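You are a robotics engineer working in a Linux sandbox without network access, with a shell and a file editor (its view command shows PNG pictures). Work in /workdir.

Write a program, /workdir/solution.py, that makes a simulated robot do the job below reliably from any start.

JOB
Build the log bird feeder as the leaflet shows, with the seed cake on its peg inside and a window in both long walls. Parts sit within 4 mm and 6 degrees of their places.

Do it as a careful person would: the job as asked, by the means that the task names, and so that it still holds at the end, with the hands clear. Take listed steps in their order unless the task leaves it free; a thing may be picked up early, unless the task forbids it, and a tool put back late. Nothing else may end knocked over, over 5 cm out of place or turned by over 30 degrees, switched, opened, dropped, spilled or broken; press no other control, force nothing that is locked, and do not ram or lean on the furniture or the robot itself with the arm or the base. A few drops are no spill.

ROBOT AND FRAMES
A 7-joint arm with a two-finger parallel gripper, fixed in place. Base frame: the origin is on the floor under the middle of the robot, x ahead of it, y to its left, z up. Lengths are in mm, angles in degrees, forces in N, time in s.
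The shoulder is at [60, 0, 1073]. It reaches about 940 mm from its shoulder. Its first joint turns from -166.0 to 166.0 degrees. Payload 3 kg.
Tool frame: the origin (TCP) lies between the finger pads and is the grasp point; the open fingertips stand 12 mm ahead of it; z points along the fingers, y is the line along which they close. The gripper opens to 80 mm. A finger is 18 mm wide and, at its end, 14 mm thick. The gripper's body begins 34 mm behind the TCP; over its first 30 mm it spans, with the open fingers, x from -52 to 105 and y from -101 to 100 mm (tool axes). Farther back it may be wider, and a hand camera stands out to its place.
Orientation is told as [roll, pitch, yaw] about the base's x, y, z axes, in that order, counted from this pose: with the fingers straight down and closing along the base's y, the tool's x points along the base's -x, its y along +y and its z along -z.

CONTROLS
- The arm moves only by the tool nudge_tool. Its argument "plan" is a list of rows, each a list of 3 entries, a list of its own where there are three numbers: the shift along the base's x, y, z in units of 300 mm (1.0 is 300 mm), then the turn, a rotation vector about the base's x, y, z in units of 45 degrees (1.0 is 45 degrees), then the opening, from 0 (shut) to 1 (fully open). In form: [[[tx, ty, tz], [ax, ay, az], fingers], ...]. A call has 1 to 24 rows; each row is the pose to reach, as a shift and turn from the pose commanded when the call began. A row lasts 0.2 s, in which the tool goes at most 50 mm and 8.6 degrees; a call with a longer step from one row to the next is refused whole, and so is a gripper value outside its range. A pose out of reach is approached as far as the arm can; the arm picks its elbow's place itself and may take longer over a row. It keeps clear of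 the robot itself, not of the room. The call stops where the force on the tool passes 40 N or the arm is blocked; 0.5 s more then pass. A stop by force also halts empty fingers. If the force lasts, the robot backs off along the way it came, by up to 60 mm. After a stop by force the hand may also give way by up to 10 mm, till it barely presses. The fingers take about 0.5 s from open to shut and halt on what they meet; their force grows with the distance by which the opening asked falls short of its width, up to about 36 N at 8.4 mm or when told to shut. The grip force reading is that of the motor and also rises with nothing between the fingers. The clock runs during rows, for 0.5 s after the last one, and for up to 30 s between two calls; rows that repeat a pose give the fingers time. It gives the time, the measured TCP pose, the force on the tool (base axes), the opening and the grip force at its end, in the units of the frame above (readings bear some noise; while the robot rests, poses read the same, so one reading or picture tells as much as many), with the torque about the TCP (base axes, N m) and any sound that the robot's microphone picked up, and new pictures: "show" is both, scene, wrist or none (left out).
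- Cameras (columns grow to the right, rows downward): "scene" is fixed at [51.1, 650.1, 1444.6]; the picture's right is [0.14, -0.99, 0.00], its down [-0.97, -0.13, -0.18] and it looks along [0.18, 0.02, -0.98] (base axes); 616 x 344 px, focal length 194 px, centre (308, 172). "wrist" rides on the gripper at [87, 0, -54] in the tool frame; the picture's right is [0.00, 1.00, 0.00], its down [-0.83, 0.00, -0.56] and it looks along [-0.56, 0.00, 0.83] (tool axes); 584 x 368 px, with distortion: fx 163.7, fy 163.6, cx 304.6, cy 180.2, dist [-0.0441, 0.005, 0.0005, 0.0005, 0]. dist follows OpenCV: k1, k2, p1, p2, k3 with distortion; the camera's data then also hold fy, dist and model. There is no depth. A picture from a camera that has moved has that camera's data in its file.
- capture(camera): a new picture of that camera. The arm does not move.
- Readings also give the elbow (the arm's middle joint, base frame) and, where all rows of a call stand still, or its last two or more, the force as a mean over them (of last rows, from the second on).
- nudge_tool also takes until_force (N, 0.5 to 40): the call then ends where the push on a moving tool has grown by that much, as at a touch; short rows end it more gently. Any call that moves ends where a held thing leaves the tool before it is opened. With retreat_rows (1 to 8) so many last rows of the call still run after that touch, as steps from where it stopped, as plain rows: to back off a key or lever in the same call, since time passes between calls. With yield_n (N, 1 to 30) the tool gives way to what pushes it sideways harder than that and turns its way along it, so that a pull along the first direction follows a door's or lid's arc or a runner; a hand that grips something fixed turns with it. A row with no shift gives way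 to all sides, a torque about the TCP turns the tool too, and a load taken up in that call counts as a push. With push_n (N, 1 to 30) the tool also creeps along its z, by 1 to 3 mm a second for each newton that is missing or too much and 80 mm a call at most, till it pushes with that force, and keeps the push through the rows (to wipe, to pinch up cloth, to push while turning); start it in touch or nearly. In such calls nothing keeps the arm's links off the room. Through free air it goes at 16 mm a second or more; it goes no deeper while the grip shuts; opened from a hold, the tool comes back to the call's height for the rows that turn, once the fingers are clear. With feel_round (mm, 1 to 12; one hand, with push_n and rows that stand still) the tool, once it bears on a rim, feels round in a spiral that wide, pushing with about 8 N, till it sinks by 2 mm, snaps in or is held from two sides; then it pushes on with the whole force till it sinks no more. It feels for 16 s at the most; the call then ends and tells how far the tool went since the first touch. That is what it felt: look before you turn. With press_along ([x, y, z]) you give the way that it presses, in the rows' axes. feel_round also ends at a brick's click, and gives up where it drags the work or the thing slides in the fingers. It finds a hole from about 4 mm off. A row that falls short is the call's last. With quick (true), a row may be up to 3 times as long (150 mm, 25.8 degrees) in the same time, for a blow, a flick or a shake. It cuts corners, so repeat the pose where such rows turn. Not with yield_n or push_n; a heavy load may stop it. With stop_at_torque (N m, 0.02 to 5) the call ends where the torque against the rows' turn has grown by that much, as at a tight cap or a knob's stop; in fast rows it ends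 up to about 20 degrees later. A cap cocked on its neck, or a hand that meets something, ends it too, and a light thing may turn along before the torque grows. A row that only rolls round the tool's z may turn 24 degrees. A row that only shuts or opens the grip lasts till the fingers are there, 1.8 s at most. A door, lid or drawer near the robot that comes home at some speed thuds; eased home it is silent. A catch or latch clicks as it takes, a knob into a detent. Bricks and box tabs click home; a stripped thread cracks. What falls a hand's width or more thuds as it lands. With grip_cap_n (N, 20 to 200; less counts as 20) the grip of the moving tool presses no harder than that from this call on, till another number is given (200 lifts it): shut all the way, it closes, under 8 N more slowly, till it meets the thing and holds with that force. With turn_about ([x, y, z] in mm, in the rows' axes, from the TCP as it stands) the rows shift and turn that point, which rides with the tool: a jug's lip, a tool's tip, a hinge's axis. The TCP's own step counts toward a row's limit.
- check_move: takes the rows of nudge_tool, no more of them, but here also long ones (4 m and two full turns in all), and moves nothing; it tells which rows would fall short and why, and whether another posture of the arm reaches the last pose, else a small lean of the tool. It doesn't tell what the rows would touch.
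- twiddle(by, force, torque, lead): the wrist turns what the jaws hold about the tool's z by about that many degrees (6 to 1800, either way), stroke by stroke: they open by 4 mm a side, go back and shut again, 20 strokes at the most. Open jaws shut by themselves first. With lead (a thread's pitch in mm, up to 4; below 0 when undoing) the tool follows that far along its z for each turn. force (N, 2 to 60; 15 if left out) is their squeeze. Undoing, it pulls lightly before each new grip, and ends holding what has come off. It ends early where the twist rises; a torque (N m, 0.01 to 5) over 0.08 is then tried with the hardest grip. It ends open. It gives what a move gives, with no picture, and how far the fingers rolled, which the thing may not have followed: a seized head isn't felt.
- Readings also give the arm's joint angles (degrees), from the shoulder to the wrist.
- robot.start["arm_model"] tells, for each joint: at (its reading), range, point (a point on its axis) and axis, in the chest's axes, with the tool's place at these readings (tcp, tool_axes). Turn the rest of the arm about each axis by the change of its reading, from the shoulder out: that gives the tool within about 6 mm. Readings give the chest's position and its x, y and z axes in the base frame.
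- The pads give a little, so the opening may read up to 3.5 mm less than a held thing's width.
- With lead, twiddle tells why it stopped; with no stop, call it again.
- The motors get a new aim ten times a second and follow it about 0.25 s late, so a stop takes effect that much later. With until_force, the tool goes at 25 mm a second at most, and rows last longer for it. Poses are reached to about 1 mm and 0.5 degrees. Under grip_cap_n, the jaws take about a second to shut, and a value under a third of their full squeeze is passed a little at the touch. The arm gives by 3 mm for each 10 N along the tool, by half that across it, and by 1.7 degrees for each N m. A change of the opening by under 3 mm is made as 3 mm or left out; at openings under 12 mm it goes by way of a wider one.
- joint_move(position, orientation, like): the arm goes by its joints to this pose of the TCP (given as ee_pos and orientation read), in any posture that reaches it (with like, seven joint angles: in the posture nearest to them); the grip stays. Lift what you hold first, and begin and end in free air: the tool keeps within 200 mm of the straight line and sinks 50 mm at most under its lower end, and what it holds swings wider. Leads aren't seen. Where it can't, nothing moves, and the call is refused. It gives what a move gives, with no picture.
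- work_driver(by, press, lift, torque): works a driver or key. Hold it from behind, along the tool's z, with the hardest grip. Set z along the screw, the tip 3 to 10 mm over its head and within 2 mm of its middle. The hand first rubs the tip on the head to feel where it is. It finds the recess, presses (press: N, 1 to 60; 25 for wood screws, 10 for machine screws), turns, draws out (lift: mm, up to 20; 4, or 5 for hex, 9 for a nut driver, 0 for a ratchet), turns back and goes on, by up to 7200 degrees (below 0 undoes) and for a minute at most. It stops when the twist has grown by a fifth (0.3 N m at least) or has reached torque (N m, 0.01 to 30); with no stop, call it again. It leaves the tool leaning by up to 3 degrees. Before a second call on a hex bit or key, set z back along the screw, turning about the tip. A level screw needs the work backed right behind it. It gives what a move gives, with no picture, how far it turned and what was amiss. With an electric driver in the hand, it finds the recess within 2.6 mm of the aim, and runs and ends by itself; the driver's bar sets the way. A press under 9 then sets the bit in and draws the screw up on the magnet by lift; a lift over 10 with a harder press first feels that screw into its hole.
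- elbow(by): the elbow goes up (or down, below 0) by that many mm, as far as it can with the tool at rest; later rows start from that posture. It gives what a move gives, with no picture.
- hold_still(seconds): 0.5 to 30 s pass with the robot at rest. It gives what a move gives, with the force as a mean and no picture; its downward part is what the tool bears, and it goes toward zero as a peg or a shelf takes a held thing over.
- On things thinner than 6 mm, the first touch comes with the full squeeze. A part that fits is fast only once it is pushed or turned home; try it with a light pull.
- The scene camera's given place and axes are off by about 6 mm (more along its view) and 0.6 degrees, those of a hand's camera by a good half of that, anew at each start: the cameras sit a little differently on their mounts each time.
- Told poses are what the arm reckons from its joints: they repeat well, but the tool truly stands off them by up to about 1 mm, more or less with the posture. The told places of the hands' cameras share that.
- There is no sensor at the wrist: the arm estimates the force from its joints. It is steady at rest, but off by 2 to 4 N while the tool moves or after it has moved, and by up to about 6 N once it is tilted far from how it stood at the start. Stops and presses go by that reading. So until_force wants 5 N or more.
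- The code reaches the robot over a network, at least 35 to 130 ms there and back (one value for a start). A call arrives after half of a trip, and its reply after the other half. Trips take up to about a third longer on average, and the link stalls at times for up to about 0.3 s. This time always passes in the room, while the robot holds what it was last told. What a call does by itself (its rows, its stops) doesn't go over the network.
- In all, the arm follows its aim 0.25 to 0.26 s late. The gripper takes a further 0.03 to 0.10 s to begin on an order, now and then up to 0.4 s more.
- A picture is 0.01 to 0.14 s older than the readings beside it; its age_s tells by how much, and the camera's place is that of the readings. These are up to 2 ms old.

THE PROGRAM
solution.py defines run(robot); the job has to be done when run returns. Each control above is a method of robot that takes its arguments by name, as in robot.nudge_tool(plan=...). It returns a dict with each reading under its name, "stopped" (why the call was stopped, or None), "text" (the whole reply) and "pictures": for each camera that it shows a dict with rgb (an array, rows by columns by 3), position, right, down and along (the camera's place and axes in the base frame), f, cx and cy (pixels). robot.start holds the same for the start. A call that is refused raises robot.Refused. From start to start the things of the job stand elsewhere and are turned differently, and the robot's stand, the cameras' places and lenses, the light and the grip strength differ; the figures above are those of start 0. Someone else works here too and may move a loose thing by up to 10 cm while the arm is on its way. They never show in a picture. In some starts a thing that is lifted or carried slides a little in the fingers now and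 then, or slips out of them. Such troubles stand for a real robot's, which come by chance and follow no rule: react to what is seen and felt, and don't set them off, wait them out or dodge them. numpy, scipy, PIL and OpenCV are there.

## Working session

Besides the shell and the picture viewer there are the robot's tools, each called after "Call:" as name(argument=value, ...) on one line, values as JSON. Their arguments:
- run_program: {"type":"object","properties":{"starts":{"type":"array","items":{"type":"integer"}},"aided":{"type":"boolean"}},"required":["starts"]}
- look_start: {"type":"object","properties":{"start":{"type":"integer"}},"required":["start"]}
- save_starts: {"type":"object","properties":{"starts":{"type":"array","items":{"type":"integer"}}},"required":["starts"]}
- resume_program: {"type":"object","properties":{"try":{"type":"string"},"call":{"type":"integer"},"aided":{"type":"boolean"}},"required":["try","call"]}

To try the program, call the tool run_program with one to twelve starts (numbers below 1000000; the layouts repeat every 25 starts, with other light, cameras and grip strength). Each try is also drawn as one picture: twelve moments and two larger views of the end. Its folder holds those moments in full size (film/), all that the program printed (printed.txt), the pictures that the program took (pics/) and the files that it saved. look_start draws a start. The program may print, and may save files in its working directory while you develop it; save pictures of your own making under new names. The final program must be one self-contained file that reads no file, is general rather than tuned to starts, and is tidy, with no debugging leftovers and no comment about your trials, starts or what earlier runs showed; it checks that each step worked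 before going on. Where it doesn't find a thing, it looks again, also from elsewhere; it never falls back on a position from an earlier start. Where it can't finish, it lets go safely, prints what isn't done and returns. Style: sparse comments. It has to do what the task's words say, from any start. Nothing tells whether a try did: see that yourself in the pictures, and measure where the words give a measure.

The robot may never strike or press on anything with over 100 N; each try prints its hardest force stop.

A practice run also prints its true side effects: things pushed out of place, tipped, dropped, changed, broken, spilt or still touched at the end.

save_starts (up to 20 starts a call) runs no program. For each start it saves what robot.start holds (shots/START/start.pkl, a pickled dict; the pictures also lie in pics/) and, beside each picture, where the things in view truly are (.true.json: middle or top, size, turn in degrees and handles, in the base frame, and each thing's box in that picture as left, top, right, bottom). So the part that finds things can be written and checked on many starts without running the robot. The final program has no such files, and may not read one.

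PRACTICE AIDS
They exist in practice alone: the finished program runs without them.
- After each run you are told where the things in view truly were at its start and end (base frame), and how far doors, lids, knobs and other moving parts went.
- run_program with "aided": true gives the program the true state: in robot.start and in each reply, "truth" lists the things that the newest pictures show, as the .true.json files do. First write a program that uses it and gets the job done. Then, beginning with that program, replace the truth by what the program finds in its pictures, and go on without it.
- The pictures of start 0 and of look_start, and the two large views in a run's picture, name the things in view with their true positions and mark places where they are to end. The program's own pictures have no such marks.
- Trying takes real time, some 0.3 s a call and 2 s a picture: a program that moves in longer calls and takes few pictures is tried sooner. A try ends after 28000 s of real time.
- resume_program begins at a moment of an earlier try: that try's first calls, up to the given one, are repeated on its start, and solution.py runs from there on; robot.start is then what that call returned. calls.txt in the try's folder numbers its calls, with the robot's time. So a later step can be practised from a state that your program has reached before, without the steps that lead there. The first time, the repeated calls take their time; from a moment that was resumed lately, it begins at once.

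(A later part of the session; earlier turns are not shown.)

```bash
cd /workdir; cat w/t60.py; cat w/around.py; sed -n 1,400p src/b_vision.py
```

```text
import sys,glob,json,os,pickle
exec("".join(open(f).read() for f in sorted(glob.glob('/workdir/src/[a-y]_*.py'))))
from PIL import Image
np.set_printoptions(precision=2,suppress=True,linewidth=200)
def load(run):
    mount=np.eye(4); V={}
    CAM=np.array([[0,1,0],[-0.83,0,-0.56],[-0.56,0,0.83]]).T
    CAM=Rotation.from_matrix(CAM).as_matrix()
    for f in sorted(glob.glob(f'/workdir/runs/{run}/pics/*_wrist.json')):
        d=json.load(open(f)); d['rgb']=np.asarray(Image.open(f[:-4]+'png').convert('RGB'))
        A=np.array([d[k] for k in ('right','down','along')]).T
        tool=np.eye(4); tool[:3,:3]=Rotation.from_matrix(A@CAM.T).as_matrix()
        v=View(d,tool,80,mount); v.rgb=d['rgb']; V[int(os.path.basename(f)[:3])]=v
    return V,mount
def overlay(v,parts,others,box=(200,90,410,248),k=2):
    im=cv2.resize(v.rgb,None,fx=k,fy=k,interpolation=cv2.INTER_CUBIC)
    for p in parts:
        ch=visible_edges(p,v,others)
        for x,y in v.project(apply(p.pose,p.shape.points[ch])): cv2.circle(im,(int((x+.5)*k),int((y+.5)*k)),1,(255,0,255),-1)
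    return im[box[1]*k:box[3]*k,box[0]*k:box[2]*k]
if __name__=='__main__':
    V,mount=load('062_start608')
    far=[V[n] for n in (2,5,7,9,12,14)]
    locate_camera(far); table,mat=find_table(far,LOW,HIGH); print(table,mat,mount[:3,3])
    close=[V[n] for n in (38,40,43,45,48)]
    floor=detect(upright(['floor']),1,close[:1],np.array([200,50]),np.array([700,550]),table,mat,least=0.05)[0]
    table=calibrate([floor],close+far,table,(10,10,8,6,5,4),200); table=calibrate([floor],close+far,table,(5,4,3,2,2,1.5,1.5))
    print(table,floor.pose,evidence([floor],close,[],mat))
    pickle.dump((mount,table,mat,floor.pose),open('/tmp/s608.pkl','wb'))
import sys,glob,os
from PIL import Image, ImageDraw
batch=sys.argv[1]; ev=[a.split(':') for a in sys.argv[2:]]
W,H=409,258
sheet=Image.new('RGB',(W*4,H*len(ev)))
for r,(s,n) in enumerate(ev):
    pics=sorted(glob.glob(f'runs/{batch}_start{s}/pics/*_wrist.png'))
    k=[os.path.basename(p)[:3] for p in pics].index(n)
    for c,i in enumerate(range(k-2,k+2)):
        im=Image.open(pics[i]).convert('RGB').crop((90,20,520,291)).resize((W,H),Image.LANCZOS)
        ImageDraw.Draw(im).text((3,3),s+' '+os.path.basename(pics[i])[:3],fill=(255,255,0))
        sheet.paste(im,(c*W,r*H))
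sheet.save('/tmp/around.png')


# ---------------------------------------------------------------- pictures

CAMERA = np.array([86.6, 0, -53.7])
PADS = np.array([(4.4, 45.5, 1.6), (4.4, -45.5, 1.6)])
TONES = np.array([[0.267, 0.267, 0.267], [1, 0, -1], [1, -1, 0]], np.float32)


def finger_solids(width, pad=0.0):
    solids = []
    for d in (1, -1):
        inner = width / 2 - pad
        outer = width / 2 + pad
        solids.append(box((-9 - pad, 9 + pad), (d * inner, d * (outer + 14.5)), (-6.5 - pad, 12 + pad)))
        solids.append(box((-10 - pad, 10 + pad), (d * (inner + 4), d * (outer + 26.5)), (-36, -5))
                      + [plane((0, d * 18, 11), (0, d * (outer + 15.5), -6))])
    return solids


class Blocker(Shape):
    """A shape that only ever stands in the way."""

    def __init__(self, solids, low, high):
        self.solids, self.low, self.high = [np.array(s, float) for s in solids], np.array(low), np.array(high)


class View:
    """A picture of the hand camera; `mount` holds the shared correction of the camera's place."""

    def __init__(self, picture, tool, width, mount):
        self.lens, self.mount = {k: v for k, v in picture.items() if k != "rgb"}, mount
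        axes = np.array([picture[k] for k in ("right", "down", "along")]).T
        self.told = shift(*picture["position"])
        self.told[:3, :3] = Rotation.from_matrix(axes).as_matrix()
        self.tool = moved(tool, self.told[:3, 3] - apply(tool, CAMERA))
        self.image = cv2.GaussianBlur(picture["rgb"].astype(np.int16) * 64, (0, 0), 0.6)
        self.hand = Blocker(finger_solids(width, 1.5) + [box((-24, 24), (-110, 110), (-100, -33))],
                            (-25, -110, -100), (25, 110, 15))

    @property
    def pose(self):
        return self.told @ self.mount

    @property
    def eye(self):
        return self.pose[:3, 3]

    def project(self, points):
        p = self.lens
        local = apply(inv(self.pose), points)
        depth = np.maximum(local[..., 2], 1e-3)
        x, y = np.clip(local[..., 0] / depth, -3, 3), np.clip(local[..., 1] / depth, -3, 3)
        k1, k2, p1, p2, k3 = p.get("dist", np.zeros(5))
        r2 = x * x + y * y
        scale = 1 + r2 * (k1 + r2 * (k2 + r2 * k3))
        return np.stack([(x * scale + 2 * p1 * x * y + p2 * (r2 + 2 * x * x)) * p["f"] + p["cx"],
                         (y * scale + p1 * (r2 + 2 * y * y) + 2 * p2 * x * y) * p.get("fy", p["f"]) + p["cy"]], -1)

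    def framed(self, pixels, border=5):
        rows, columns = self.image.shape[:2]
        x, y = pixels[..., 0], pixels[..., 1]
        return (x > border) & (y > border) & (x < columns - 1 - border) & (y < rows - 1 - border)

    def sees(self, points, bodies=()):
        """Which points lie in the picture, hidden neither by the hand nor by the bodies."""
        seen = np.nonzero(self.framed(self.project(points)))[0]
        for shape, pose in [(self.hand, self.tool)] + [(b.shape, b.pose) for b in bodies]:
            back = inv(pose)
            seen = seen[~shape.hides(apply(back, points[seen]), apply(back, self.eye))]
        return seen

    def colours(self, pixels, how=cv2.INTER_LINEAR):
        return cv2.remap(self.image, pixels.astype(np.float32), None, how) / np.float32(64)

    def overlook(self, points):
        """The colours at a grid of points, and how steeply they are seen; 0 where they aren't."""
        pixels, rays = self.project(points), self.eye - points
        fingertips = self.project(apply(self.tool, (11, 0, 14)))[1] - 4
        steepness = rays[..., 2] / np.sqrt(np.einsum("...a,...a", rays, rays))
        return self.colours(pixels), np.float32(steepness * (self.framed(pixels, 2) & (pixels[..., 1] < fingertips)))

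    def edge_strength(self, pixels, normals, reach):
        """The picture's gradient across each edge point, in half pixels out to `reach`."""
        steps = np.arange(-np.ceil(reach) - 1, np.ceil(reach) + 1.1, 0.5)
        line = pixels[:, None] + steps[:, None] * normals[:, None]
        side = 0.8 * normals[:, None, ::-1] * (1, -1)
        profile = sum(self.colours(line + d * side, cv2.INTER_CUBIC) for d in (1, -1)) @ TONES.T / 2
        return steps[1:-1], norm(profile[:, 2:] - profile[:, :-2])

    def find_edges(self, pixels, normals, reach):
        steps, strength = self.edge_strength(pixels, normals, reach)
        inner = strength[:, 1:-1]
        peaks = np.where((inner >= strength[:, :-2]) & (inner > strength[:, 2:]), inner, 0)
        best = (np.sqrt(peaks) * np.exp(-(steps[1:-1] / reach) ** 2)).argmax(1)
        rows = np.arange(len(best))
        a, b, c = (strength[rows, best + k] for k in range(3))
        return steps[best + 1] + 0.5 * np.clip(0.5 * (a - c) / np.minimum(a - 2 * b + c, -1e-6), -1, 1), peaks[rows, best]


class Part:
    def __init__(self, kind, pose, propped=False):
        self.kind, self.pose, self.propped = kind, pose, propped
        self.score, self.doubtful = 0.0, False
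        self.step = self.slot = None

    @property
    def shape(self):
        return SHAPES[self.kind]

    @property
    def middle(self):
        return apply(self.pose, self.shape.middle)

    @property
    def skin(self):
        return apply(self.pose, self.shape.skin)

    @property
    def standing(self):
        return abs(self.pose[2, 0]) > 0.9

    def near(self, others, margin=60):
        return [o for o in others if o is not self and norm(o.middle - self.middle) < o.shape.radius + self.shape.radius + margin]


def visible_edges(part, view, others):
    shape = part.shape
    towards = apply(inv(part.pose), view.eye) - shape.points
    outline = ((shape.left * towards).sum(1) > 0) != ((shape.right * towards).sum(1) > 0)
    chosen = np.nonzero(outline | ~shape.rounded)[0]
    return chosen[view.sees(apply(part.pose, shape.points[chosen]), [part] + part.near(others))]


def edge_geometry(part, view, chosen):
    """Edge points, their pixels and normals in the picture, and pixels moved per mm along each base axis."""
    points = apply(part.pose, part.shape.points[chosen])
    pixels = view.project(points)
    rates = (view.project(points[:, None] + 0.05 * np.eye(3)) - pixels[:, None]) / 0.05
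    along = np.einsum("na,nab->nb", part.shape.along[chosen] @ part.pose[:3, :3].T, rates)
    normals = along[:, ::-1] * (-1, 1) / (norm(along)[:, None] + 1e-9)
    return points, pixels, normals, np.einsum("nab,nb->na", rates, normals)


def edge_terms(part, view, chosen, reach):
    points, pixels, normals, rates = edge_geometry(part, view, chosen)
    error, strength = view.find_edges(pixels, normals, reach)
    weight = np.minimum(strength / 14, 1) ** 2 * np.maximum(1 - (error / reach) ** 2, 0) ** 2 / (1 + (error / (0.35 * reach)) ** 2)
    return points, rates, error, weight


def twist_rates(points, rates, centre):
    return np.hstack([rates, np.radians(np.cross(points - centre, rates))])


FLAT, PROPPED = np.array([20, 20, 1e-3, 1e-3, 1e-3, 20]), np.array([20, 20, 4, 4, 4, 20])


def fit(parts, views, others=(), reaches=(4, 3, 2, 1.5), slack=FLAT, axes=np.eye(3)):
    """Moves the parts as one onto their edges in the pictures; `slack` is their freedom along and about `axes`."""
    basis = np.kron(np.eye(2), axes)
    stiffness = basis @ np.diag(1 / np.asarray(slack, float) ** 2) @ basis.T
    total = np.zeros(6)
    for i, reach in enumerate(reaches):
        if i == 0 or reach >= 3 and len(parts) == 1 or i == len(reaches) - 2:
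            seen = [(part, view, visible_edges(part, view, [*parts, *others])) for part in parts for view in views]
        lhs, rhs, middle = stiffness.copy(), -stiffness @ total, parts[0].middle
        for part, view, chosen in seen:
            if len(chosen):
                points, rates, error, weight = edge_terms(part, view, chosen, reach)
                jacobian = twist_rates(points, rates, middle)
                lhs += jacobian.T @ (jacobian * weight[:, None])
                rhs += jacobian.T @ (weight * error)
        step = np.linalg.solve(lhs, rhs)
        total += step
        for part in parts:
            part.pose = shift(*middle + step[:3]) @ turn(step[3:]) @ shift(*-middle) @ part.pose


def locate_camera(views):
    """A first guess of the camera's place on its mount, from where the dark pads of the open fingers show."""
    view, spots = views[0], []
    pads, brightest = apply(view.tool, PADS), np.max([v.image[..., 1] for v in views], axis=0)
    for x, y in view.project(pads).astype(int):
        window = brightest[y - 40:y + 40, x - 50:x + 50]
        _, _, stats, centres = cv2.connectedComponentsWithStats(np.uint8(window < 0.7 * window.min() + 0.3 * np.median(window)))
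        spots.append(centres[1 + stats[1:, cv2.CC_STAT_AREA].argmax()] + (x - 50, y - 40))

    def misfit(place):
        view.mount[:3, 3] = place
        return (view.project(pads) - spots).ravel()

    misfit(least_squares(misfit, np.zeros(3)).x)


def calibrate(parts, views, table, reaches, stiffness=0.3):
    """Fits the camera's mount, the table's height and the parts lying on it together; returns that height."""
    mount, place = views[0].mount, shift(*views[0].mount[:3, 3])
    prior = np.repeat([stiffness, 20 + 10 * stiffness], 3)
    for i, reach in enumerate(reaches):
        if i % 2 == 0:
            seen = [(k, view, visible_edges(part, view, parts)) for k, part in enumerate(parts) for view in views
                    if norm(part.middle - view.eye) < 2.2 * (view.eye[2] - table)]
        size = 7 + 3 * len(parts)
        lhs, rhs = np.eye(size) * 0.01, np.zeros(size)
        lhs[:6, :6] += np.diag(prior)
        rhs[:6] -= prior * np.concatenate(gap(place, mount))
        for k, view, chosen in seen:
            if len(chosen):
                points, rates, error, weight = edge_terms(parts[k], view, chosen, reach)
                camera = -twist_rates(points, rates, view.eye) @ np.kron(np.eye(2), view.pose[:3, :3])
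                jacobian = np.hstack([camera, twist_rates(points, rates, parts[k].middle)[:, [2, 0, 1, 5]]])
                index = np.r_[:7, 7 + 3 * k:10 + 3 * k]
                lhs[np.ix_(index, index)] += jacobian.T @ (jacobian * weight[:, None])
                rhs[index] += jacobian.T @ (weight * error)
        step = np.linalg.solve(lhs, rhs)
        mount[:] = mount @ shift(*step[:3]) @ turn(step[3:6])
        table += step[6]
        for part, (dx, dy, yaw) in zip(parts, step[7:].reshape(-1, 3)):
            middle = part.middle
            part.pose = shift(*middle + (dx, dy, step[6])) @ turn(Z, yaw) @ shift(*-middle) @ part.pose
    return table


# ---------------------------------------------------------------- finding parts

# Hue and its tolerance, then the ranges of saturation and of brightness, all relative to the table's mat.
HUES = {PALE: (57, 9, (0.33, 1.2), (-0.5, 1)), BOARD: (56, 9, (0.36, 1.2), (-0.6, 0.6)), RUST: (42, 9, (0.42, 1.6), (-1.6, 0.35)),
        DARK: (42, 20, (0.15, 0.5), (-1.5, -0.1)), SEED: (66, 10, (0.22, 0.8), (-0.3, 1)), RED: (4, 18, (0.5, 3), (-2.5, 0)),
        GREEN: (130, 35, (0.25, 2), (-2, 0.2)), MAT: (0, 1e4, (-1, 0.03), (-1, 1)), PAPER: (50, 25, (0.14, 0.3), (0, 1))}
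CELL = 3.0
SHADE = 0.8
HOUSE, FOUND, SURE = 0.2, 0.3, 0.55  # the least evidence for the house, for a part, and for a part beyond doubt


def tint(rgb, mat):
    logs = np.log(np.maximum(rgb, 4) / mat).astype(np.float32)
    red, blue = logs[..., 0] - logs[..., 1], logs[..., 2] - logs[..., 1]
    return np.degrees(np.arctan2(-blue, red)), np.hypot(red, blue), logs[..., 1]


def likeness(tints, hue, shade=0.0):
    angle, saturation, brightness = tints
    centre, spread, (dull, vivid), (dim, bright) = HUES[hue]
    outside = (np.maximum(np.maximum(dull - saturation, saturation - vivid), 0) / 0.07) ** 2
    outside += (np.maximum(np.maximum(dim - shade - brightness, brightness - bright), 0) / 0.2) ** 2
    return np.exp(-outside - (wrap(angle - centre) / spread) ** 4 / 2)


def resting(kind, roll=0, pitch=0):
    """The part's pose when it lies at the origin, rolled about its length or stood on end."""
    pose = turn(Y, pitch) @ turn(X, roll)
    corners = apply(pose, SHAPES[kind].corners)
    middle = apply(pose, SHAPES[kind].middle)
    return shift(-middle[0], -middle[1], -corners[:, 2].min()) @ pose


def grid(low, high, height, cell):
    x, y = np.meshgrid(*(np.arange(a, b, cell) for a, b in zip(low, high)))
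    return np.dstack([x, y, np.full(x.shape, height)])


class Mosaic:
    """The table from above, put together from the views that look at each spot most steeply."""

    def __init__(self, views, low, high, height, cell=CELL):
        self.low, self.cell, self.points = np.array(low, float), cell, grid(low, high, height, cell)
        self.rgb, self.steepness = np.zeros(self.points.shape, np.float32), np.zeros(self.points.shape[:2], np.float32)
        total = self.steepness + np.float32(1e-20)
        for view in views:
            rows, columns = self.cells(view.eye + np.outer((-1.7, 1.7), X + Y) * (view.eye[2] - height))
            window = np.s_[rows[0]:rows[1] + 1, columns[0]:columns[1] + 1]
            rgb, steepness = view.overlook(self.points[window])
            weight = steepness ** 14
            self.rgb[window] += rgb * weight[..., None]
            total[window] += weight
            self.steepness[window] = np.maximum(self.steepness[window], steepness)
        self.rgb /= total[..., None]

    def covered(self, parts, margin):
        """The cells within `margin` of the parts' outlines."""
        mask = np.zeros(self.rgb.shape[:2], np.uint8)
        for part in parts:
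            corners = (apply(part.pose, part.shape.corners)[:, :2] - self.low) / self.cell
            cv2.fillConvexPoly(mask, cv2.convexHull(np.round(corners * 16).astype(np.int32)), 1, shift=4)
        return cv2.distanceTransform(1 - mask, cv2.DIST_L2, 5) <= margin / self.cell

    def cells(self, points):
        index = np.round((np.asarray(points)[..., :2] - self.low) / self.cell).astype(int)
        return np.clip(index[..., 1], 0, len(self.rgb) - 1), np.clip(index[..., 0], 0, self.rgb.shape[1] - 1)


def footprint_kernels(shape, pose):
    """For each colour of the part's top, a kernel that rewards it inside and punishes it around."""
    half = int(shape.radius / CELL) + 5
    top = np.full((2 * half + 1,) * 2, -1)
    spots = apply(pose, shape.spots)
    upward = np.nonzero(shape.normals @ pose[2, :3] > 0.3)[0]
    for k in upward[np.argsort(spots[upward, 2])]:
        column, row = np.round(spots[k, :2] / CELL).astype(int) + half
        top[row - 1:row + 2, column - 1:column + 2] = shape.hues[k]
    outline = cv2.convexHull(np.round((apply(pose, shape.corners)[:, :2] / CELL + half) * 16).astype(np.int32))
    body = cv2.fillConvexPoly(np.zeros(top.shape, np.uint8), outline, 1, shift=4)
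    ring = (cv2.dilate(body, np.ones((7, 7))) - cv2.dilate(body, np.ones((3, 3)))).astype(np.float32)
    ring[:, ~body.any(0)] *= body.sum(1).max() / body.sum(0).max() / 2 + 0.5
    kernels = {hue: ((top == hue) & (body > 0)).astype(np.float32) for hue in set(top[body > 0]) - {-1}}
    kernels = {hue: k for hue, k in kernels.items() if k.sum() > 0.08 * body.sum()}
    main = max(kernels, key=lambda hue: kernels[hue].sum())
    kernels = {hue: k / k.sum() / len(kernels) for hue, k in kernels.items()}
    kernels[main] -= 0.7 * ring / ring.sum()
    return kernels


def best_matches(mosaic, maps, kernels, yaws, count, apart, least=0.3):
    best, best_yaw = np.full(mosaic.rgb.shape[:2], -1, np.float32), np.zeros(mosaic.rgb.shape[:2])
    for yaw in yaws:
        score = 0
        for hue, kernel in kernels.items():
            spin = cv2.getRotationMatrix2D((len(kernel) // 2,) * 2, -float(yaw), 1)
            score = score + cv2.filter2D(maps[hue], -1, cv2.warpAffine(kernel, spin, kernel.shape), borderType=cv2.BORDER_CONSTANT)
        best_yaw[score > best] = yaw
        best = np.maximum(best, score)
    for _ in range(count):
        cell = np.unravel_index(best.argmax(), best.shape)
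        if best[cell] < least:
            return
        yield mosaic.points[cell][:2], best_yaw[cell]
        offset = (mosaic.points - mosaic.points[cell]) @ turn(Z, best_yaw[cell])[:3, :3]
        best[(abs(offset[..., 0]) < apart[0]) & (abs(offset[..., 1]) < apart[1])] = -1


def edge_share(parts, views, others):
    """The share of the parts' edges that the pictures show, with most weight on the least supported direction."""
    found, expected = np.zeros((3, 3)), np.eye(3) * 1e-3
    for part, view in itertools.product(parts, views):
        chosen = visible_edges(part, view, [*parts, *others])
        if len(chosen) >= 10:
            points, pixels, normals, rates = edge_geometry(part, view, chosen)
            error, strength = view.find_edges(pixels, normals, 2)
            jacobian = twist_rates(points, rates, parts[0].middle)[:, [0, 1, 5 if parts[0].kind != "cake" else 2]] / np.median(norm(rates))
            expected += jacobian.T @ jacobian
            found += jacobian.T @ (jacobian * (np.clip(strength / 4 - 0.5, 0, 1) * np.exp(-(error / 0.9) ** 2))[:, None])
    shares = np.linalg.eigvals(np.linalg.solve(expected, found)).real
    return float(shares.min() + shares.mean()) / 2


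def visible_faces(part, view, others):
    """Points on the faces that the picture should show, and their colours."""
    spots, normals = apply(part.pose, part.shape.spots), part.shape.normals @ part.pose[:3, :3].T
    facing = np.nonzero((normals * (view.eye - spots)).sum(1) > 0.4 * norm(view.eye - spots))[0]
    facing = facing[view.sees(spots[facing], [part] + part.near(others))]
    return spots[facing], part.shape.hues[facing]


def colour_share(parts, views, others, mat):
    """The share of the parts' faces that show their colours."""
    matches = [[0]]
    for part, view in itertools.product(parts, views):
        spots, hues = visible_faces(part, view, [*parts, *others])
        if len(spots):
            tints = tint(view.colours(view.project(spots)[None])[0], mat)
            matches += [likeness(tints, hue, SHADE)[hues == hue] for hue in set(hues)]
    return float(np.concatenate(matches).mean())


def evidence(parts, views, others, mat):
    return edge_share(parts, views, others) * colour_share(parts, views, others, mat)


def nearest_views(views, point, count):
    views = [v for v in views if len(v.sees(point + 20 * np.array([X, -X, Y, -Y]))) > 2]
    return sorted(views, key=lambda v: norm(v.eye - point))[:count]


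def overlap(a, b):
    return bool(a.near([b], 0)) and (b.shape.distance(apply(inv(b.pose) @ a.pose, a.shape.spots)) < 1.5).mean() > 0.08


def refit(part, views, others, mat):
    """Fits a loose part to the views and scores it."""
    scale = max([1] + [300 / norm(v.eye - part.middle) for v in views])
    slack, axes = PROPPED if part.propped or part.standing else FLAT, np.eye(3)
    if part.kind == "cake":
        slack, axes = slack * (1, 1, 1, 1, 1, 1e-4), part.pose[:3, :3]
    fit([part], views, others, (4 * scale, 3 * scale, 3, 2, 1.5), slack, axes)
    part.score = evidence([part], views, others, mat)
    return part


def settle(part, views, others, mat):
    return refit(part, nearest_views(views, part.middle, 3), others, mat)


def prop(part, others, table):
    """Lifts a part that lies on the table onto the others in its way, to the line that bears its middle highest."""
    xs = np.linspace(-1, 1, 20) * part.shape.high[0]
    points = (np.vstack([p.skin for p in others]) - (*part.middle[:2], table)) @ turn(Z, heading(part.pose[:, 0]))[:3, :3]
    points = points[abs(points[:, 1]) < 7]
    tops = np.array([points[abs(points[:, 0] - x) < 4.5, 2].max(initial=0) for x in xs])
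    slopes = (tops[10:] - tops[:10, None]) / (xs[10:] - xs[:10, None])
```

```bash
cd /workdir; sed -n 400,635p src/b_vision.py; for s in 577 580 582 584 585 586; do echo == $s; grep -A3 'SEARCH \[' runs/064_start$s/log.txt | tail -14 | cut -c1-150 | head -4; done; grep -n "spot_" w/hooks.py w/dev.py
```

```text
    slopes = (tops[10:] - tops[:10, None]) / (xs[10:] - xs[:10, None])
    heights = tops[10:] - slopes * xs[10:]
    tilt = np.degrees(np.arctan(slopes.flat[heights.argmax()]))
    part.pose, part.propped = moved(part.pose, heights.max() * Z, tilt * np.cross(part.pose[:3, 0], Z)), True
    return part


def guesses(family, spot, yaw, table):
    for kind, roll in family:
        for flip in (0, 180) if kind in ("floor", "roof half") or roll % 180 else (0,):
            pose = shift(spot[0], spot[1], table) @ turn(Z, yaw + flip) @ resting(kind, roll)
            yield Part(kind, pose, propped=roll % (180 if kind == "cake" else 45) > 0)


def leanings(cake):
    """The cake about the same middle, leaning every way."""
    for tilt, towards in itertools.product((18, 36, 54, 72), range(0, 360, 30)):
        yield Part("cake", shift(*cake.middle) @ turn(Z, towards) @ turn(X, tilt) @ shift(*-cake.shape.middle), propped=True)


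def freedom(part, views, others, table, mat):
    """The share of the ground just round the part that shows no unknown wood."""
    outline = np.vstack([part.skin[::25] * (1, 1, 0) + (dx, dy, table) for dx in (-10, 10) for dy in (-10, 10)])
    pixels = [(view, view.project(outline[view.sees(outline, [part] + part.near(others))])) for view in nearest_views(views, part.middle, 3)]
    return np.concatenate([[1]] + [warmth(view.colours(seen[None])[0], mat) < 0.42 for view, seen in pixels if len(seen)]).mean()


def tell_window(part, views, others, mat):
    """Settles on which side a window log is cut out, by what shows through it; it stays doubtful if the views don't tell."""
    wood = {}
    for kind, z in (("notch-up log", 21.5), ("notch-down log", 2.5)):
        gap_points, shares = np.array(list(itertools.product(np.linspace(-22, 22, 9), (-4, 0, 4), [z]))), [[0.5] * 6]
        for view in nearest_views(views, part.middle, 8):
            eye = apply(inv(part.pose), view.eye)
            beyond = gap_points + 40 * (gap_points - eye) / norm(gap_points - eye)[:, None]
            clear = apply(part.pose, gap_points[~np.any([SHAPES[kind].hides(beyond + d * Y, eye) for d in (1.5, -1.5)], axis=0)])
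            pixels = view.project(clear[view.sees(clear, part.near(others))])
            shares += [likeness(tint(view.colours(pixels[None])[0], mat), RUST, SHADE)] if len(pixels) else []
        wood[kind] = np.concatenate(shares).mean()
    part.doubtful = np.ptp(list(wood.values())) < 0.35
    part.kind = part.kind if part.doubtful else min(wood, key=wood.get)


def identify(part, family, views, others, table, mat):
    """The member of the family that fits best about where this part lies."""
    tried = []
    for nudge in ((0, 0), (0, 7), (0, -7), (10, 0), (-10, 0), (0, 13), (0, -13)):
        yaw = heading(part.pose[:, 0])
        for guess in guesses(family, part.middle + turn(Z, yaw)[:3, :2] @ nudge, yaw, table):
            tried.append(settle(prop(guess, others, table) if part.propped else guess, views, others, mat))
        best = max(tried, key=lambda p: p.score - 0.06 * p.propped)
        if best.score > SURE:
            break
        part = best if best.score > FOUND else part
    if ("cake", 90) in family and (best.propped or best.score < SURE):
        tried += [settle(guess, views, others, mat) for guess in leanings(best)]
        best = max(tried, key=lambda p: p.score - 0.06 * p.propped)
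    for trial in sorted((p for p in tried if p.propped), key=lambda p: -p.score)[:4] * 2:
        if best.score < SURE and trial.score > FOUND / 3:
            best = max(copy.copy(best), settle(trial, views, others, mat), key=lambda p: p.score - 0.06 * p.propped)
    if best.score < SURE:
        best.score *= min(freedom(best, views, others, table, mat) / 0.9, 1) ** 4
    if piece(best.kind) == "window log":
        tell_window(best, views, others, mat)
    return best


def distinct(parts, known):
    """The best of the parts first, without those that stand in another's place."""
    kept = []
    for part in sorted(parts, key=lambda p: -p.score):
        if not any(overlap(part, p) or overlap(p, part) for p in [*kept, *known]):
            kept.append(part)
    return kept


def candidates(kind, roll, count, views, low, high, table, mat, known, lift=0):
    """Spots and headings where the colours of a part show, if it lies this high over the table."""
    shape, rest = SHAPES[kind], resting(kind, roll)
    extent = np.ptp(apply(rest, shape.corners), axis=0)
    mosaic = Mosaic(views, low, high, table + lift + (10 if kind == "roof half" else min(0.7 * extent[2], 24)))
    kernels, tints, unclaimed = footprint_kernels(shape, rest), tint(mosaic.rgb, mat), ~mosaic.covered(known, 3)
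    maps = {hue: likeness(tints, hue) * np.maximum(unclaimed, 0.5 * (lift > 0)) for hue in kernels}
    yaws = [0] if (kind, roll) == ("cake", 0) else np.arange(0, 360 if kind in ("floor", "roof half") or roll % 180 else 180, 4)
    return best_matches(mosaic, maps, kernels, yaws, count, extent * (0.5, 0.8, 0))


def detect(family, count, views, low, high, table, mat, known=(), least=0.2, lifts=(0,)):
    """Finds up to `count` parts on the table or, with lifts, on the known ones; a family lists look-alikes as (kind, roll)."""
    found = []
    for (kind, roll), lift in itertools.product(family, lifts):
        for spot, yaw in candidates(kind, roll, 2 * count + 2, views, low, high, table, mat, known, lift) if roll % 90 == 0 else ():
            found += [settle(prop(p, known, table) if lift else p, views, known, mat) for p in guesses([(kind, roll)], spot, yaw, table)]
    chosen = distinct([p for p in found if p.score > least / 5], known)[:count + 4]
    for k, part in enumerate(chosen):
        others = [p for p in chosen if p is not part and p.score > FOUND / 2] + list(known)
        chosen[k] = identify(part, family, views, others, table, mat)
    return distinct([p for p in chosen if p.score > least], known)[:count]


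def trace(part, views, others, mat):
    """A part that was left standing on end, wherever the pictures show it best near there."""
    offsets, spots = grid((-120, -120), (121, 121), 0, 4).reshape(-1, 3), apply(part.pose, part.shape.spots[::8])
    match = sum(likeness(tint(v.colours(v.project(spots + offsets[:, None])), mat), part.shape.hues[0], SHADE).mean(1) for v in views)
    middle = part.middle + offsets[np.argmax(match - norm(offsets) / 1e3)]
    trials = [Part(part.kind, shift(*middle) @ turn(Z, yaw) @ shift(*-part.middle) @ part.pose) for yaw in range(-45, 46, 15)]
    return max((refit(trial, views, others, mat) for trial in trials), key=lambda p: p.score)


def fit_house(house, moves, views, others, mat):
    """The evidence for the house and its parts as fitted, from the best of the moves."""
    trials = [[Part(p.kind, move @ p.pose) for p in house] for move in moves]
    for trial in trials:
        fit(trial, views, trial[0].near(others), (6, 4, 2.5, 1.5), (3, 3, 0.3, 1e-3, 1e-3, 2))
    return max(((evidence(trial, views, others, mat), trial) for trial in trials), key=lambda pair: pair[0])


def fit_seat(kind, seat, views, others, mat):
    """A part as it sits in its seat, or on top of it, or leans there."""
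    trials = []
    for height, pitch, roll in ((0, 0, 0), (6, 0, 0), (3, 3, 0), (3, -3, 0), (1, 0, 10), (1, 0, -10), (2.5, 0, 20), (2.5, 0, -20)):
        trial = Part(kind, moved(seat, height * Z) @ shift(z=10) @ turn(Y, pitch) @ turn(X, roll) @ shift(z=-10))
        fit([trial], views, others, (5, 3, 2, 1.5), (2, 2, 2, 1, 2, 1), seat[:3, :3])
        trial.score = evidence([trial], views, others, mat)
        trials.append(trial)
    return max(trials, key=lambda p: p.score + 0.05 * (p is trials[0]))


def house_moves(house, view, others, mat, count):
    """Shifts and turns on the table that bring the house's colours to where the picture shows them, the best first."""
    centre, floor, options = house[0].middle, house[0].shape, []
    tints = tint(view.image / np.float32(64), mat)
    maps = np.array([cv2.GaussianBlur(likeness(tints, hue, SHADE), (0, 0), 2) for hue in range(len(HUES))])
    offsets = grid((-132, -132), (133, 133), 0, 6).reshape(-1, 3)
    rim = np.array([(x, y, 0) for x, y in itertools.product(*np.linspace(floor.low - 9, floor.high + 9, 16).T[:2])])
    rim = rim[floor.distance(rim) > 8]
    for yaw in range(-60, 61, 5):
        spin = shift(*centre) @ turn(Z, yaw) @ shift(*-centre)
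        turned = [Part(p.kind, spin @ p.pose) for p in house]
        spots, hues = map(np.concatenate, zip(*(visible_faces(p, view, turned + others) for p in turned)))
        around = apply(turned[0].pose, rim)
        around, every = around[view.sees(around, turned + others)], len(spots) // 150 + 1
        spots, hues = np.vstack([spots[::every], around]), np.concatenate([hues[::every], np.full(len(around), MAT)])
        pixels = view.project(spots + offsets[:, None])
        x, y = np.moveaxis(np.int32(pixels * view.framed(pixels)[..., None]), -1, 0)
        scores = maps[hues, y, x].mean(1)
        options.append((scores.max(), shift(*offsets[scores.argmax()]) @ spin))
    return [move for _, move in sorted(options, key=lambda option: -option[0])[:count]]


def find_leaflet(views, low, high, table, mat, facing):
    """The leaflet, in a list; it stands like a tent and is found by its lower edge on the mat."""
    mosaic = Mosaic(views, low, high, table + 5)
    maps = {hue: likeness(tint(mosaic.rgb, mat), hue) for hue in (PAPER, MAT)}
    x, y = np.meshgrid(*[np.arange(-80, 81) * CELL] * 2)
    sheet = (abs(x) < 210) & (y > 0) & (y < 40)
    around = (abs(x) < 235) & (y > -20) & (y < 40) & ~sheet
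    sheet, around = np.float32(sheet / sheet.sum()), np.float32(around / around.sum())
    kernels = {PAPER: sheet - around, MAT: around - sheet}
    for spot, yaw in best_matches(mosaic, maps, kernels, facing - 90 + np.arange(-60, 61, 2), 1, (0, 0), 0.8):
        leaflet = Part("leaflet", shift(*spot, table) @ turn(Z, yaw))
        fit([leaflet], sorted(views, key=lambda v: norm(v.eye - leaflet.pose[:3, 3]))[:5], reaches=(6, 4, 3, 2))
        return [leaflet]
    return []


class Ground:
    """The extent of the mat, and points that outline unknown things on it."""

    def __init__(self, views, low, high, table, mat, known):
        self.mosaic = Mosaic(views, low, high, table, 6.0)
        claimed = np.any([self.mosaic.covered([p], np.clip(0.6 * p.shape.high[2], 12, 30)) for p in known], axis=0)
        bare = (likeness(tint(self.mosaic.rgb, mat), MAT) > 0.5) & (self.mosaic.steepness > 0.6)
        _, labels = cv2.connectedComponents(cv2.erode(np.uint8(bare), np.ones((3, 3))))
        beside = labels[self.mosaic.covered(known[:1], 60) & (labels > 0)]
        outline = cv2.convexHull(cv2.findNonZero(np.uint8(labels == np.bincount(beside, minlength=2).argmax())))
        self.mat = cv2.fillConvexPoly(np.zeros_like(labels, np.uint8), outline, 1) > 0
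        inside, outside = (cv2.distanceTransform(np.uint8(mask), cv2.DIST_L2, 5) for mask in (self.mat, ~self.mat))
        self.insets = (inside - outside) * self.mosaic.cell
        heights, misfits = np.r_[8:80:8, 80:280:20], []
        solid = unknown = self.mat & ~claimed
        for height in heights:
            rgb, steepness = map(np.array, zip(*(view.overlook(np.resize(self.mosaic.points[solid] + height * Z, (solid.sum() // 500 + 1, 500, 3)))
                                                 for view in views)))
            rgb, seen = rgb.reshape(len(views), -1, 3)[:, :solid.sum()], steepness.reshape(len(views), -1)[:, :solid.sum()] > 0.45
            colours, spread, filled = np.log(rgb + 10), np.full(solid.shape, 0.4), solid.copy()
            colours -= (colours * seen[..., None]).sum(0) / (seen.sum(0)[..., None] + 1e-6)
            spread[solid] = np.minimum(((norm(colours) * seen).sum(0) + 0.05) / np.maximum(seen.sum(0) - 1, 0.1), 0.4)
            filled[solid] = ~((likeness(tint(rgb, mat), MAT) > 0.5) & seen).any(0)
            solid, unknown = filled, filled if height == heights[0] else unknown
            misfits.append(np.where(solid, cv2.blur(spread * unknown, (7, 7)), np.inf))
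        tops = cv2.dilate(np.float32(heights[np.argmin(misfits, axis=0)] * unknown), np.ones((3, 3)))
        self.clutter = self.mosaic.points[unknown] + np.outer(tops[unknown] + 8, Z)

    def explain(self, part):
        """Forgets the unknown things that were this part."""
        points = apply(inv(part.pose), self.clutter * (1, 1, 0) + part.middle * Z)
        self.clutter = self.clutter[part.shape.distance(points) > 24]

    def holds(self, points):
        return self.mat[self.mosaic.cells(points)].all(-1)

    def on_table(self, part):
        return self.insets[self.mosaic.cells(part.middle)] > -100

    def exposure(self, points):
        """By how much the points are nearer to the mat's edge than is safe."""
        return np.maximum(110 - self.insets[self.mosaic.cells(points)], 0)


def warmth(rgb, mat):
    red, _, blue = np.moveaxis(rgb / mat, -1, 0)
    return (red - blue) / (red + 0.16)


def table_height(views, low, high, mat):
    """The height at which the views agree best on the wooden things."""
    def agreement(height):
        rgb, steepness = map(np.array, zip(*(view.overlook(grid(low, high, height, 8.0)) for view in views)))
        seen = steepness > 0.6
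        warm = np.clip(warmth(rgb, mat) - 0.23, 0, 0.2) * seen
        pairs = warm.sum(0) ** 2 - (warm ** 2).sum(0)
        return pairs.sum() / (((warm ** 2).sum(0) * (seen.sum(0) - 1)).sum() + 1e-6)

    rough = max(np.arange(560, views[0].eye[2] - 150, 20), key=agreement)
    return max(rough + np.arange(-16, 17, 2), key=agreement) - 10


def find_table(views, low, high):
    """The table's height and the colour of its grey mat; the hand's white body shows the light's colour."""
    grey = np.median([view.image[-8:, 250:350] for view in views], axis=(0, 1, 2)) / 64 * (0.68, 0.73, 0.76)
    table = table_height(views, low, high, grey)
    mosaic = Mosaic(views, low, high, table, 6.0)
    around = cv2.blur(np.float32(warmth(mosaic.rgb, grey) > 0.33), (20, 20)) > 0.15
    plain = np.vstack([mosaic.rgb[around & (tint(mosaic.rgb, grey)[1] < 0.1) & (mosaic.steepness > 0.6)], grey])
    return table, np.median(plain[plain[:, 1] >= np.percentile(plain[:, 1], 35)], axis=0)
== 577
  38   75  105   SEARCH [('cake', 1)] [544.   140.   752.29]
  41   83  112    spotted 1 (260, 0.55, (0,)) [('cake', array([548., 132., 752.]), 0.73, array([ 0., -0.,  1.]), False)]
  41   83  112   SEARCHED [('cake', array([548., 132., 752.]), 0.73, array([ 0., -0.,  1.]), False)] missing []
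  41   83  112 pick cake [548. 132. 752.] c3.2 at [ 0.  0. 17.] dir [-0.15  0.09 -0.98] close [0.5  0.87 0.  ] open 72
== 580
  79  128  167   SEARCH [('cake', 1)] [568.   224.   752.38]
  81  131  170    spotted 1 (260, 0.55, (0,)) [('cake', array([564., 215., 752.]), 0.77, array([0., 0., 1.]), False)]
  81  131  170   SEARCHED [('cake', array([564., 215., 752.]), 0.77, array([0., 0., 1.]), False)] missing []
  81  131  173 pick cake [564. 215. 752.] c3.2 at [ 0.  0. 17.] dir [-0.15  0.09 -0.98] close [0.5  0.87 0.  ] open 64
== 582
 118  197  264   SEARCH [('cake', 1)] [556.   236.   752.27]
 120  200  268    spotted 1 (260, 0.55, (0,)) [('cake', array([548., 237., 752.]), 0.72, array([0., 0., 1.]), False)]
 120  200  268   SEARCHED [('cake', array([548., 237., 752.]), 0.72, array([0., 0., 1.]), False)] missing []
 120  200  269 pick cake [548. 237. 752.] c3.2 at [ 0.  0. 17.] dir [-0.17  0.04 -0.98] close [0.26 0.97 0.  ] open 64
== 584
  36   68   95   SEARCH [('cake', 1)] [160.   560.   751.99]
  39   77  104    spotted 1 (260, 0.55, (0,)) [('cake', array([167., 562., 752.]), 0.74, array([0., 0., 1.]), False)]
  39   77  104   SEARCHED [('cake', array([167., 562., 752.]), 0.74, array([0., 0., 1.]), False)] missing []
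  39   77  104 pick cake [167. 562. 752.] c3.2 at [ 0.  0. 17.] dir [-0.15 -0.09 -0.98] close [-0.5   0.87  0.  ] open 72
== 585
  52   88  106   SEARCH [('cake', 1)] [484.26 430.76 825.22]
  54   88  109    spotted 1 (260, 0.55, (0,)) [('cake', array([495., 528., 752.]), 0.7, array([ 0., -0.,  1.]), False)]
  54   88  109   SEARCHED [('cake', array([495., 528., 752.]), 0.7, array([ 0., -0.,  1.]), False)] missing []
  54   88  109 #### LANDED [(array([-34., 153.,  12.]), 0)]
== 586
  54   95  117   SEARCH [('cake', 1)] [502.9  350.24 807.26]
  56   98  120    spotted 1 (260, 0.55, (0,)) []
  62  106  132    spotted 4 (260, 0.4, (0, 25, 60, 95)) [('cake', array([498., 360., 780.]), 0.62, array([ 0.,  1., -0.]), True)]
  62  106  132   SEARCHED [('cake', array([498., 360., 780.]), 0.62, array([ 0.,  1., -0.]), True)] missing []
w/hooks.py:21:    pickle.dump(dict(scene=b.scene, mat=b.mat, views=[(v.n, v.tool, v.w) for v in views], mount=b.arm.mount, args=a), open(f"spot_{_S.nspot}.pkl", "wb"))
w/hooks.py:22:_wrap(Builder, "spot_missing", None, _spot)
```

```bash
cd /workdir; cat w/hooks.py | head -60; cat w/dev.py; grep -l "spot_" w/t*.py; for s in 577 580 582 584 585 586; do echo == $s; awk '/DROP/{buf=""} {buf=buf"\n"$0} END{print buf}' runs/064_start$s/log.txt | head -6 | cut -c1-150; done
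```

```text
_S.step = None
_wrap(Builder, "work_on", lambda b, k: k != _S.step and not b.carried and (_checkpoint(b, k), setattr(_S, "step", k)))
_wrap(Builder, "survey", None, lambda b, c, r: L("survey z %.2f" % b.scene.table, V6(np.eye(4), b.arm.mount), "floor", b.scene.floor.middle, "%.1f" % heading(b.scene.floor.pose[:, 0]), " ".join("%s:%.0f" % (p.kind[:7], 100 * p.score) for p in b.scene.loose)))
_wrap(Builder, "pick", lambda b, g: L("pick", g.part.kind, g.part.middle.round(), "c%.1f" % g.cost, GD(g.tool), "open %.0f" % g.opening), lambda b, c, r, g: r or L("  PICK FAILED", b.arm.width))
_wrap(Builder, "still_there", lambda b, p, v: p.pose, lambda b, c, r, p, v: (L("  there", r, p.kind, "%.2f" % p.score, V6(c, p.pose)), _rec("there", b, v, p)))
_wrap(Builder, "track_held", lambda b, v: b.held, lambda b, c, r, v: (L("  held %.2f" % b.carried.score, V6(c, b.held), "w", b.arm.width), _rec("held", b, v, b.carried)))
_fh = fit_house
def fit_house(*a): r = _fh(*a); _S.hs = getattr(_S, "hs", []) + [round(r[0], 2)]; return r
_wrap(Builder, "track_house", lambda b, v: (setattr(_S, "hs", []), b.scene.floor.pose)[1], lambda b, c, r, v: L("  house", r, _S.hs, V6(c, b.scene.floor.pose)))
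_wrap(Builder, "slot_pose", None, lambda b, c, r, k, s, v: (L("  slot", V6(b.scene.floor.pose @ s, r)), _rec("slot", b, v, b.carried)))
_wrap(Builder, "check_seat", lambda b, p, v: (_S.__dict__.update(sv=v), p.pose)[1], lambda b, c, r, p, v: (L("  seated" if p in b.scene.house else "  NOT SEATED", "%.2f" % p.score, V6(b.scene.floor.pose @ p.slot, p.pose)), _rec("seated", b, v, p)))
_wrap(Builder, "set_aside", lambda b, k: L("  SET ASIDE"))
def _miss(b): return [(k[0], b.lacking(k)) for k in FAMILIES if b.lacking(k)]
_wrap(Builder, "search", lambda b, a: (L("  SEARCH", _miss(b), a), list(b.scene.loose))[1], lambda b, c, r, a: L("  SEARCHED", [(p.kind, p.middle.round(), round(p.score, 2), p.pose[2, :3], p.propped) for p in b.scene.loose if p not in c], "missing", _miss(b)))
def _spot(b, c, r, views, *a):
    L("   spotted", len(views), a[1:], [(p.kind, p.middle.round(), round(p.score, 2), p.pose[2, :3], p.propped) for p in r])
    b.scene.loose += r
    for v in views[:4]: _rec("spot", b, v, r[0] if r else None)
    b.scene.loose = [p for p in b.scene.loose if p not in r]
    _S.nspot = getattr(_S, "nspot", 0) + 1
    pickle.dump(dict(scene=b.scene, mat=b.mat, views=[(v.n, v.tool, v.w) for v in views], mount=b.arm.mount, args=a), open(f"spot_{_S.nspot}.pkl", "wb"))
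_wrap(Builder, "spot_missing", None, _spot)
_wrap(Builder, "find_house", lambda b: b.scene.floor.pose, lambda b, c, r: L("  HOUSE MOVED", V6(c, b.scene.floor.pose)))
_wrap(Builder, "review", None, lambda b, c, r, v, k: r and (L("  GONE", [(p.kind, p.middle) for p in r]), _rec("gone", b, v)))
_wrap(Builder, "back_off", lambda b, p, a: L("  BACK OFF", V6(p, b.arm.pose), b.arm.width))
def _ins(b, seat, *a): _S.seat = seat; _S.b = b; L("  insert from", V6(seat, b.arm.pose @ b.held))
def _ins2(b, c, r, seat, *a): _S.seat = None; L("  inserted" if r < a[0].play + 0.5 else "  INSERT FAILED", "%.1f" % r)
_wrap(Builder, "insert", _ins, _ins2)
_S.seat = None
def _run2(a, c, r, poses, **k):
    if _S.seat is not None: L("    ", "down" if k else "ring", V6(_S.seat, a.pose @ _S.b.held), _S.last["wrist_force"])
_wrap(Arm, "run", None, _run2)
_wrap(Arm, "grip", None, lambda a, c, r, o, **k: o or L("  grip", a.width, _S.last["finger_force"]))
_wrap(Arm, "straighten", lambda a: _S.last["joint angles"], lambda a, c, r: L("  straighten", c, _S.last["joint angles"]))
_wrap(Builder, "travel", None, lambda b, c, r, g: r or L("  TRAVEL FAILED", polar(g), polar(b.arm.pose), _S.last["joint angles"], [_S.last[k] for k in _S.last if "reach" in k]))
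_wrap(Builder, "look_at", None, lambda b, c, r, *a: None)
_wrap(Builder, "track_held", lambda b, v: b.held, lambda b, c, r, v: (abs(V6(c, b.held)).max() > 7 or b.carried.score < 0.35) and L("  SLID", b.carried.kind, "%.2f" % b.carried.score, V6(c, b.held)))
_wrap(Builder, "inspect", lambda b: L("  CHECK") if b.unfinished() else _checkpoint(b, 10))
_wrap(Builder, "supported", None, lambda b, c, r, *a: r or L("  supported False"))
_fs = fit_seat
def fit_seat(kind, seat, views, *a): r = _fs(kind, seat, views, *a); L("    seat" if len(views) == 1 else "    CHECK again", kind, "%.2f" % r.score, V6(seat, r.pose), "%.1f" % norm(r.skin - apply(seat, r.shape.skin)).max()); return r
_wrap(Builder, "push", lambda b, g: (L("  DRAG", g.part.kind, g.part.middle, g.slide, GD(g.part.pose @ g.tool)), g.part.pose)[1], lambda b, c, r, g: L("  DRAGGED", gap(c, g.part.pose), g.part in b.scene.loose))
def _traced(name):
    f = getattr(Builder, name)
    def g(b):
        try: return f(b)
        except Exception: L(traceback.format_exc()); raise
    setattr(Builder, name, g)
_traced("survey"); _traced("build")
_wrap(Builder, "draw_back", lambda b: (L("  DRAW BACK", b.site - b.scene.floor.middle), b.scene.floor.pose)[1], lambda b, c, r: L("  DRAWN", V6(c, b.scene.floor.pose), b.site - b.scene.floor.middle))
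_wrap(Builder, "firm", None, lambda b, c, r: r or L("  NOT FIRM", "%.2f" % b.carried.score, inv(b.held)[:3, 3]))


# ======== development harness (not part of the final program)
import sys, types, pickle, time, glob, os, traceback
np.set_printoptions(precision=2, suppress=True, linewidth=220)
_m = types.ModuleType("sol"); _m.__dict__.update(globals()); sys.modules["sol"] = _m
for _c in list(globals().values()):
    if isinstance(_c, type) and _c.__module__ == __name__: _c.__module__ = "sol"
_log = open("log.txt", "w"); _S = types.SimpleNamespace(calls=0, pics=0, t=0, b=None, rec=[], t0=time.time(), tag="", replies=[])
OPT = dict(w.split("=") for w in open("/workdir/dev.txt").read().split()); START = os.getcwd().split("start")[-1]
def L(*a): print("%4d %4.0f %4.0f" % (_S.calls, _S.t, time.time() - _S.t0), *a, file=_log, flush=True)
def V6(a, b): d = inv(a) @ b; return np.concatenate(gap(np.eye(4), d))
def GD(t):
    r = Rotation.from_matrix((t @ DOWN)[:3, :3]).as_euler("xyz", degrees=True)
    return "at %s dir %s close %s" % (t[:3, 3].round(), t[:3, 2], t[:3, 1])
def strip(o): return {**o, "pictures": {c: {**p, "rgb": None} for c, p in o.get("pictures", {}).items()}}
class Proxy:
    def __init__(s, r): s.r = r; s.start = r.start; s.Refused = r.Refused
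    def __getattr__(s, n):
        f = getattr(s.r, n)
        def g(**k):
            o = f(**k); _S.calls += 1; _S.t = o.get("t", _S.t)
            if n == "capture": _S.pics += 1
            if o.get("stopped") and "as much as was asked" not in o["stopped"]: L("STOP", o["stopped"], o["ee_pos"], o["wrist_force"], o["width"])
            for key in o:
                if "sound" in key or "hear" in key: L("SOUND", o[key])
            if n != "capture": _S.last = o
            _S.replies.append((n, k, strip(o)))
            return o
        return g
def _wrap(cls, name, before=None, after=None):
    f = getattr(cls, name)
    def g(s, *a, **k):
        c = before(s, *a, **k) if before else None
        r = f(s, *a, **k)
        if after: after(s, c, r, *a, **k)
        return r
    setattr(cls, name, g)
def _rec(tag, b, view, part=None):
    _S.rec.append(dict(tag=tag, pic=view.n, tool=view.tool, width=view.w, mount=view.mount.copy(), mat=b.mat, table=b.scene.table,
                       parts=[(p.kind, p.pose.copy(), "me" if p is part else "house" if p in b.scene.house else "loose") for p in b.scene.others(None)]))
def _look(s, c, v): v.n, v.w = _S.pics, s.width
_wrap(Arm, "look", None, _look)
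def _checkpoint(b, step):
    st = dict(scene=b.scene, mat=b.mat, site=b.site, arm={k: v for k, v in b.arm.__dict__.items() if k != "robot"}, step=step, calls=_S.calls, t=_S.t)
    pickle.dump(st, open(f"cp_{step}.pkl", "wb")); pickle.dump(_S.rec, open("rec.pkl", "wb")); L("=== STEP", step, STEPS[step][0] if step < len(STEPS) else "end")
exec(open("/workdir/w/hooks.py").read())
_run = run
def run(robot):
    robot = Proxy(robot); _S.t = robot.start["t"]
    try:
        if robot.start["t"] > 1:
            folder, step = open("/workdir/resume.txt").read().split()
            st = pickle.load(open(f"/workdir/runs/{folder}/cp_{step}.pkl", "rb"))
            def survey(b):
                b.scene, b.mat = st["scene"], st["mat"]; b.arm.__dict__.update(st["arm"]); _S.calls = st["calls"]
                b.site = st["site"] if "site" in st else pickle.load(open(f"/workdir/runs/{folder}/cp_0.pkl", "rb"))["scene"].floor.middle
            Builder.survey = survey
        elif "skip" in OPT:
            st = pickle.load(open(sorted(f for r in OPT["skip"].split(",") for f in glob.glob(f"/workdir/runs/{r}_start{START}/cp_0.pkl"))[-1], "rb"))
            def survey(b):
                b.scene, b.mat, b.arm.mount = st["scene"], st["mat"], st["arm"]["mount"]; b.site = b.scene.floor.middle
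                b.swing(450, heading(b.scene.floor.middle - SHOULDER)); b.arm.straighten(); b.arm.look()
            Builder.survey = survey
        Part.propped = Part.doubtful = False
        if "until" in OPT:
            left = Builder.unfinished
            Builder.unfinished = lambda b: {k: n for k, n in left(b).items() if k <= int(OPT["until"])}
        if "exp" in OPT: exec(open("/workdir/w/" + OPT["exp"]).read(), globals())
        _run(robot)
    except Exception:
        L(traceback.format_exc()); raise
    finally:
        pickle.dump((strip(robot.start), _S.replies), open("replies.pkl", "wb")); pickle.dump(_S.rec, open("rec.pkl", "wb")); L("END pics", _S.pics)
        print("real %.0f s, %d pictures" % (time.time() - _S.t0, _S.pics))
w/t39.py
w/t42.py
w/t51.py
w/t52.py
w/t54.py
== 577

  52  102  136 #### DROP [-1. -1. 73.]
  56  106  141   SEARCH [('cake', 1)] [391.47 401.8  825.22]
  58  111  145   house False [0.03] [-0.  0.  0. -0. -0. -0.]
  58  111  145   GONE [('floor', array([377.62, 401.02, 757.79]))]
  62  114  153   HOUSE MOVED [ 55.75 -12.17   0.06  -0.    -0.     0.37]
== 580

  93  147  193 #### DROP [40. 16. 55.]
  97  152  198   SEARCH [('cake', 1)] [365.54 525.65 807.38]
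  99  154  201    spotted 1 (260, 0.55, (0,)) []
 105  163  212    spotted 4 (260, 0.4, (0, 25, 60, 95)) []
 119  180  257    spotted 7 (2000, 0.15, (0, 25)) [('cake', array([-185.,  861.,  771.]), np.float64(0.36), array([0.04, 0.6 , 0.8 ]), True), ('cake',
== 582

 130  214  289 #### DROP [ 14. -39.  55.]
 131  215  290 STOP stopped in row 2: the held thing left the tool; the commanded pose is now the measured one [378.9, 440.7, 814.1] [-0.5, 1.9, 0.0] 
 134  218  294   SEARCH [('cake', 1)] [378.21 440.59 806.92]
 136  220  297    spotted 1 (260, 0.55, (0,)) []
 142  228  324    spotted 4 (260, 0.4, (0, 25, 60, 95)) []
== 584

  51   94  123 #### DROP [ 31. -11.  55.]
  55   99  127   SEARCH [('cake', 1)] [475.5  448.15 807.42]
  57  102  130    spotted 1 (260, 0.55, (0,)) []
  63  110  143    spotted 4 (260, 0.4, (0, 25, 60, 95)) []
  77  128  178    spotted 7 (2000, 0.15, (0, 25)) [('cake', array([-110.,  858.,  763.]), np.float64(0.27), array([-0.07,  0.75,  0.66]), True), ('cak
== 585

  64  101  123 #### DROP [-53.  -1.  73.]
  68  106  128   SEARCH [('cake', 1)] [426.59 388.13 824.84]
  70  107  131    spotted 1 (260, 0.55, (0,)) []
  76  115  143    spotted 4 (260, 0.4, (0, 25, 60, 95)) []
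  90  134  178    spotted 7 (2000, 0.15, (0, 25)) [('cake', array([-179.,  784.,  769.]), np.float64(0.43), array([0.11, 0.62, 0.78]), True), ('cake',
== 586

  87  146  181 #### DROP [40.  1. 55.]
  91  151  186   SEARCH [('cake', 1)] [452.62 353.84 807.6 ]
  93  154  190    spotted 1 (260, 0.55, (0,)) []
  99  162  203    spotted 4 (260, 0.4, (0, 25, 60, 95)) []
 113  181  244    spotted 7 (2000, 0.15, (0, 25)) [('cake', array([-105.,  782.,  769.]), np.float64(0.34), array([-0.05,  0.78,  0.62]), True), ('cak
```

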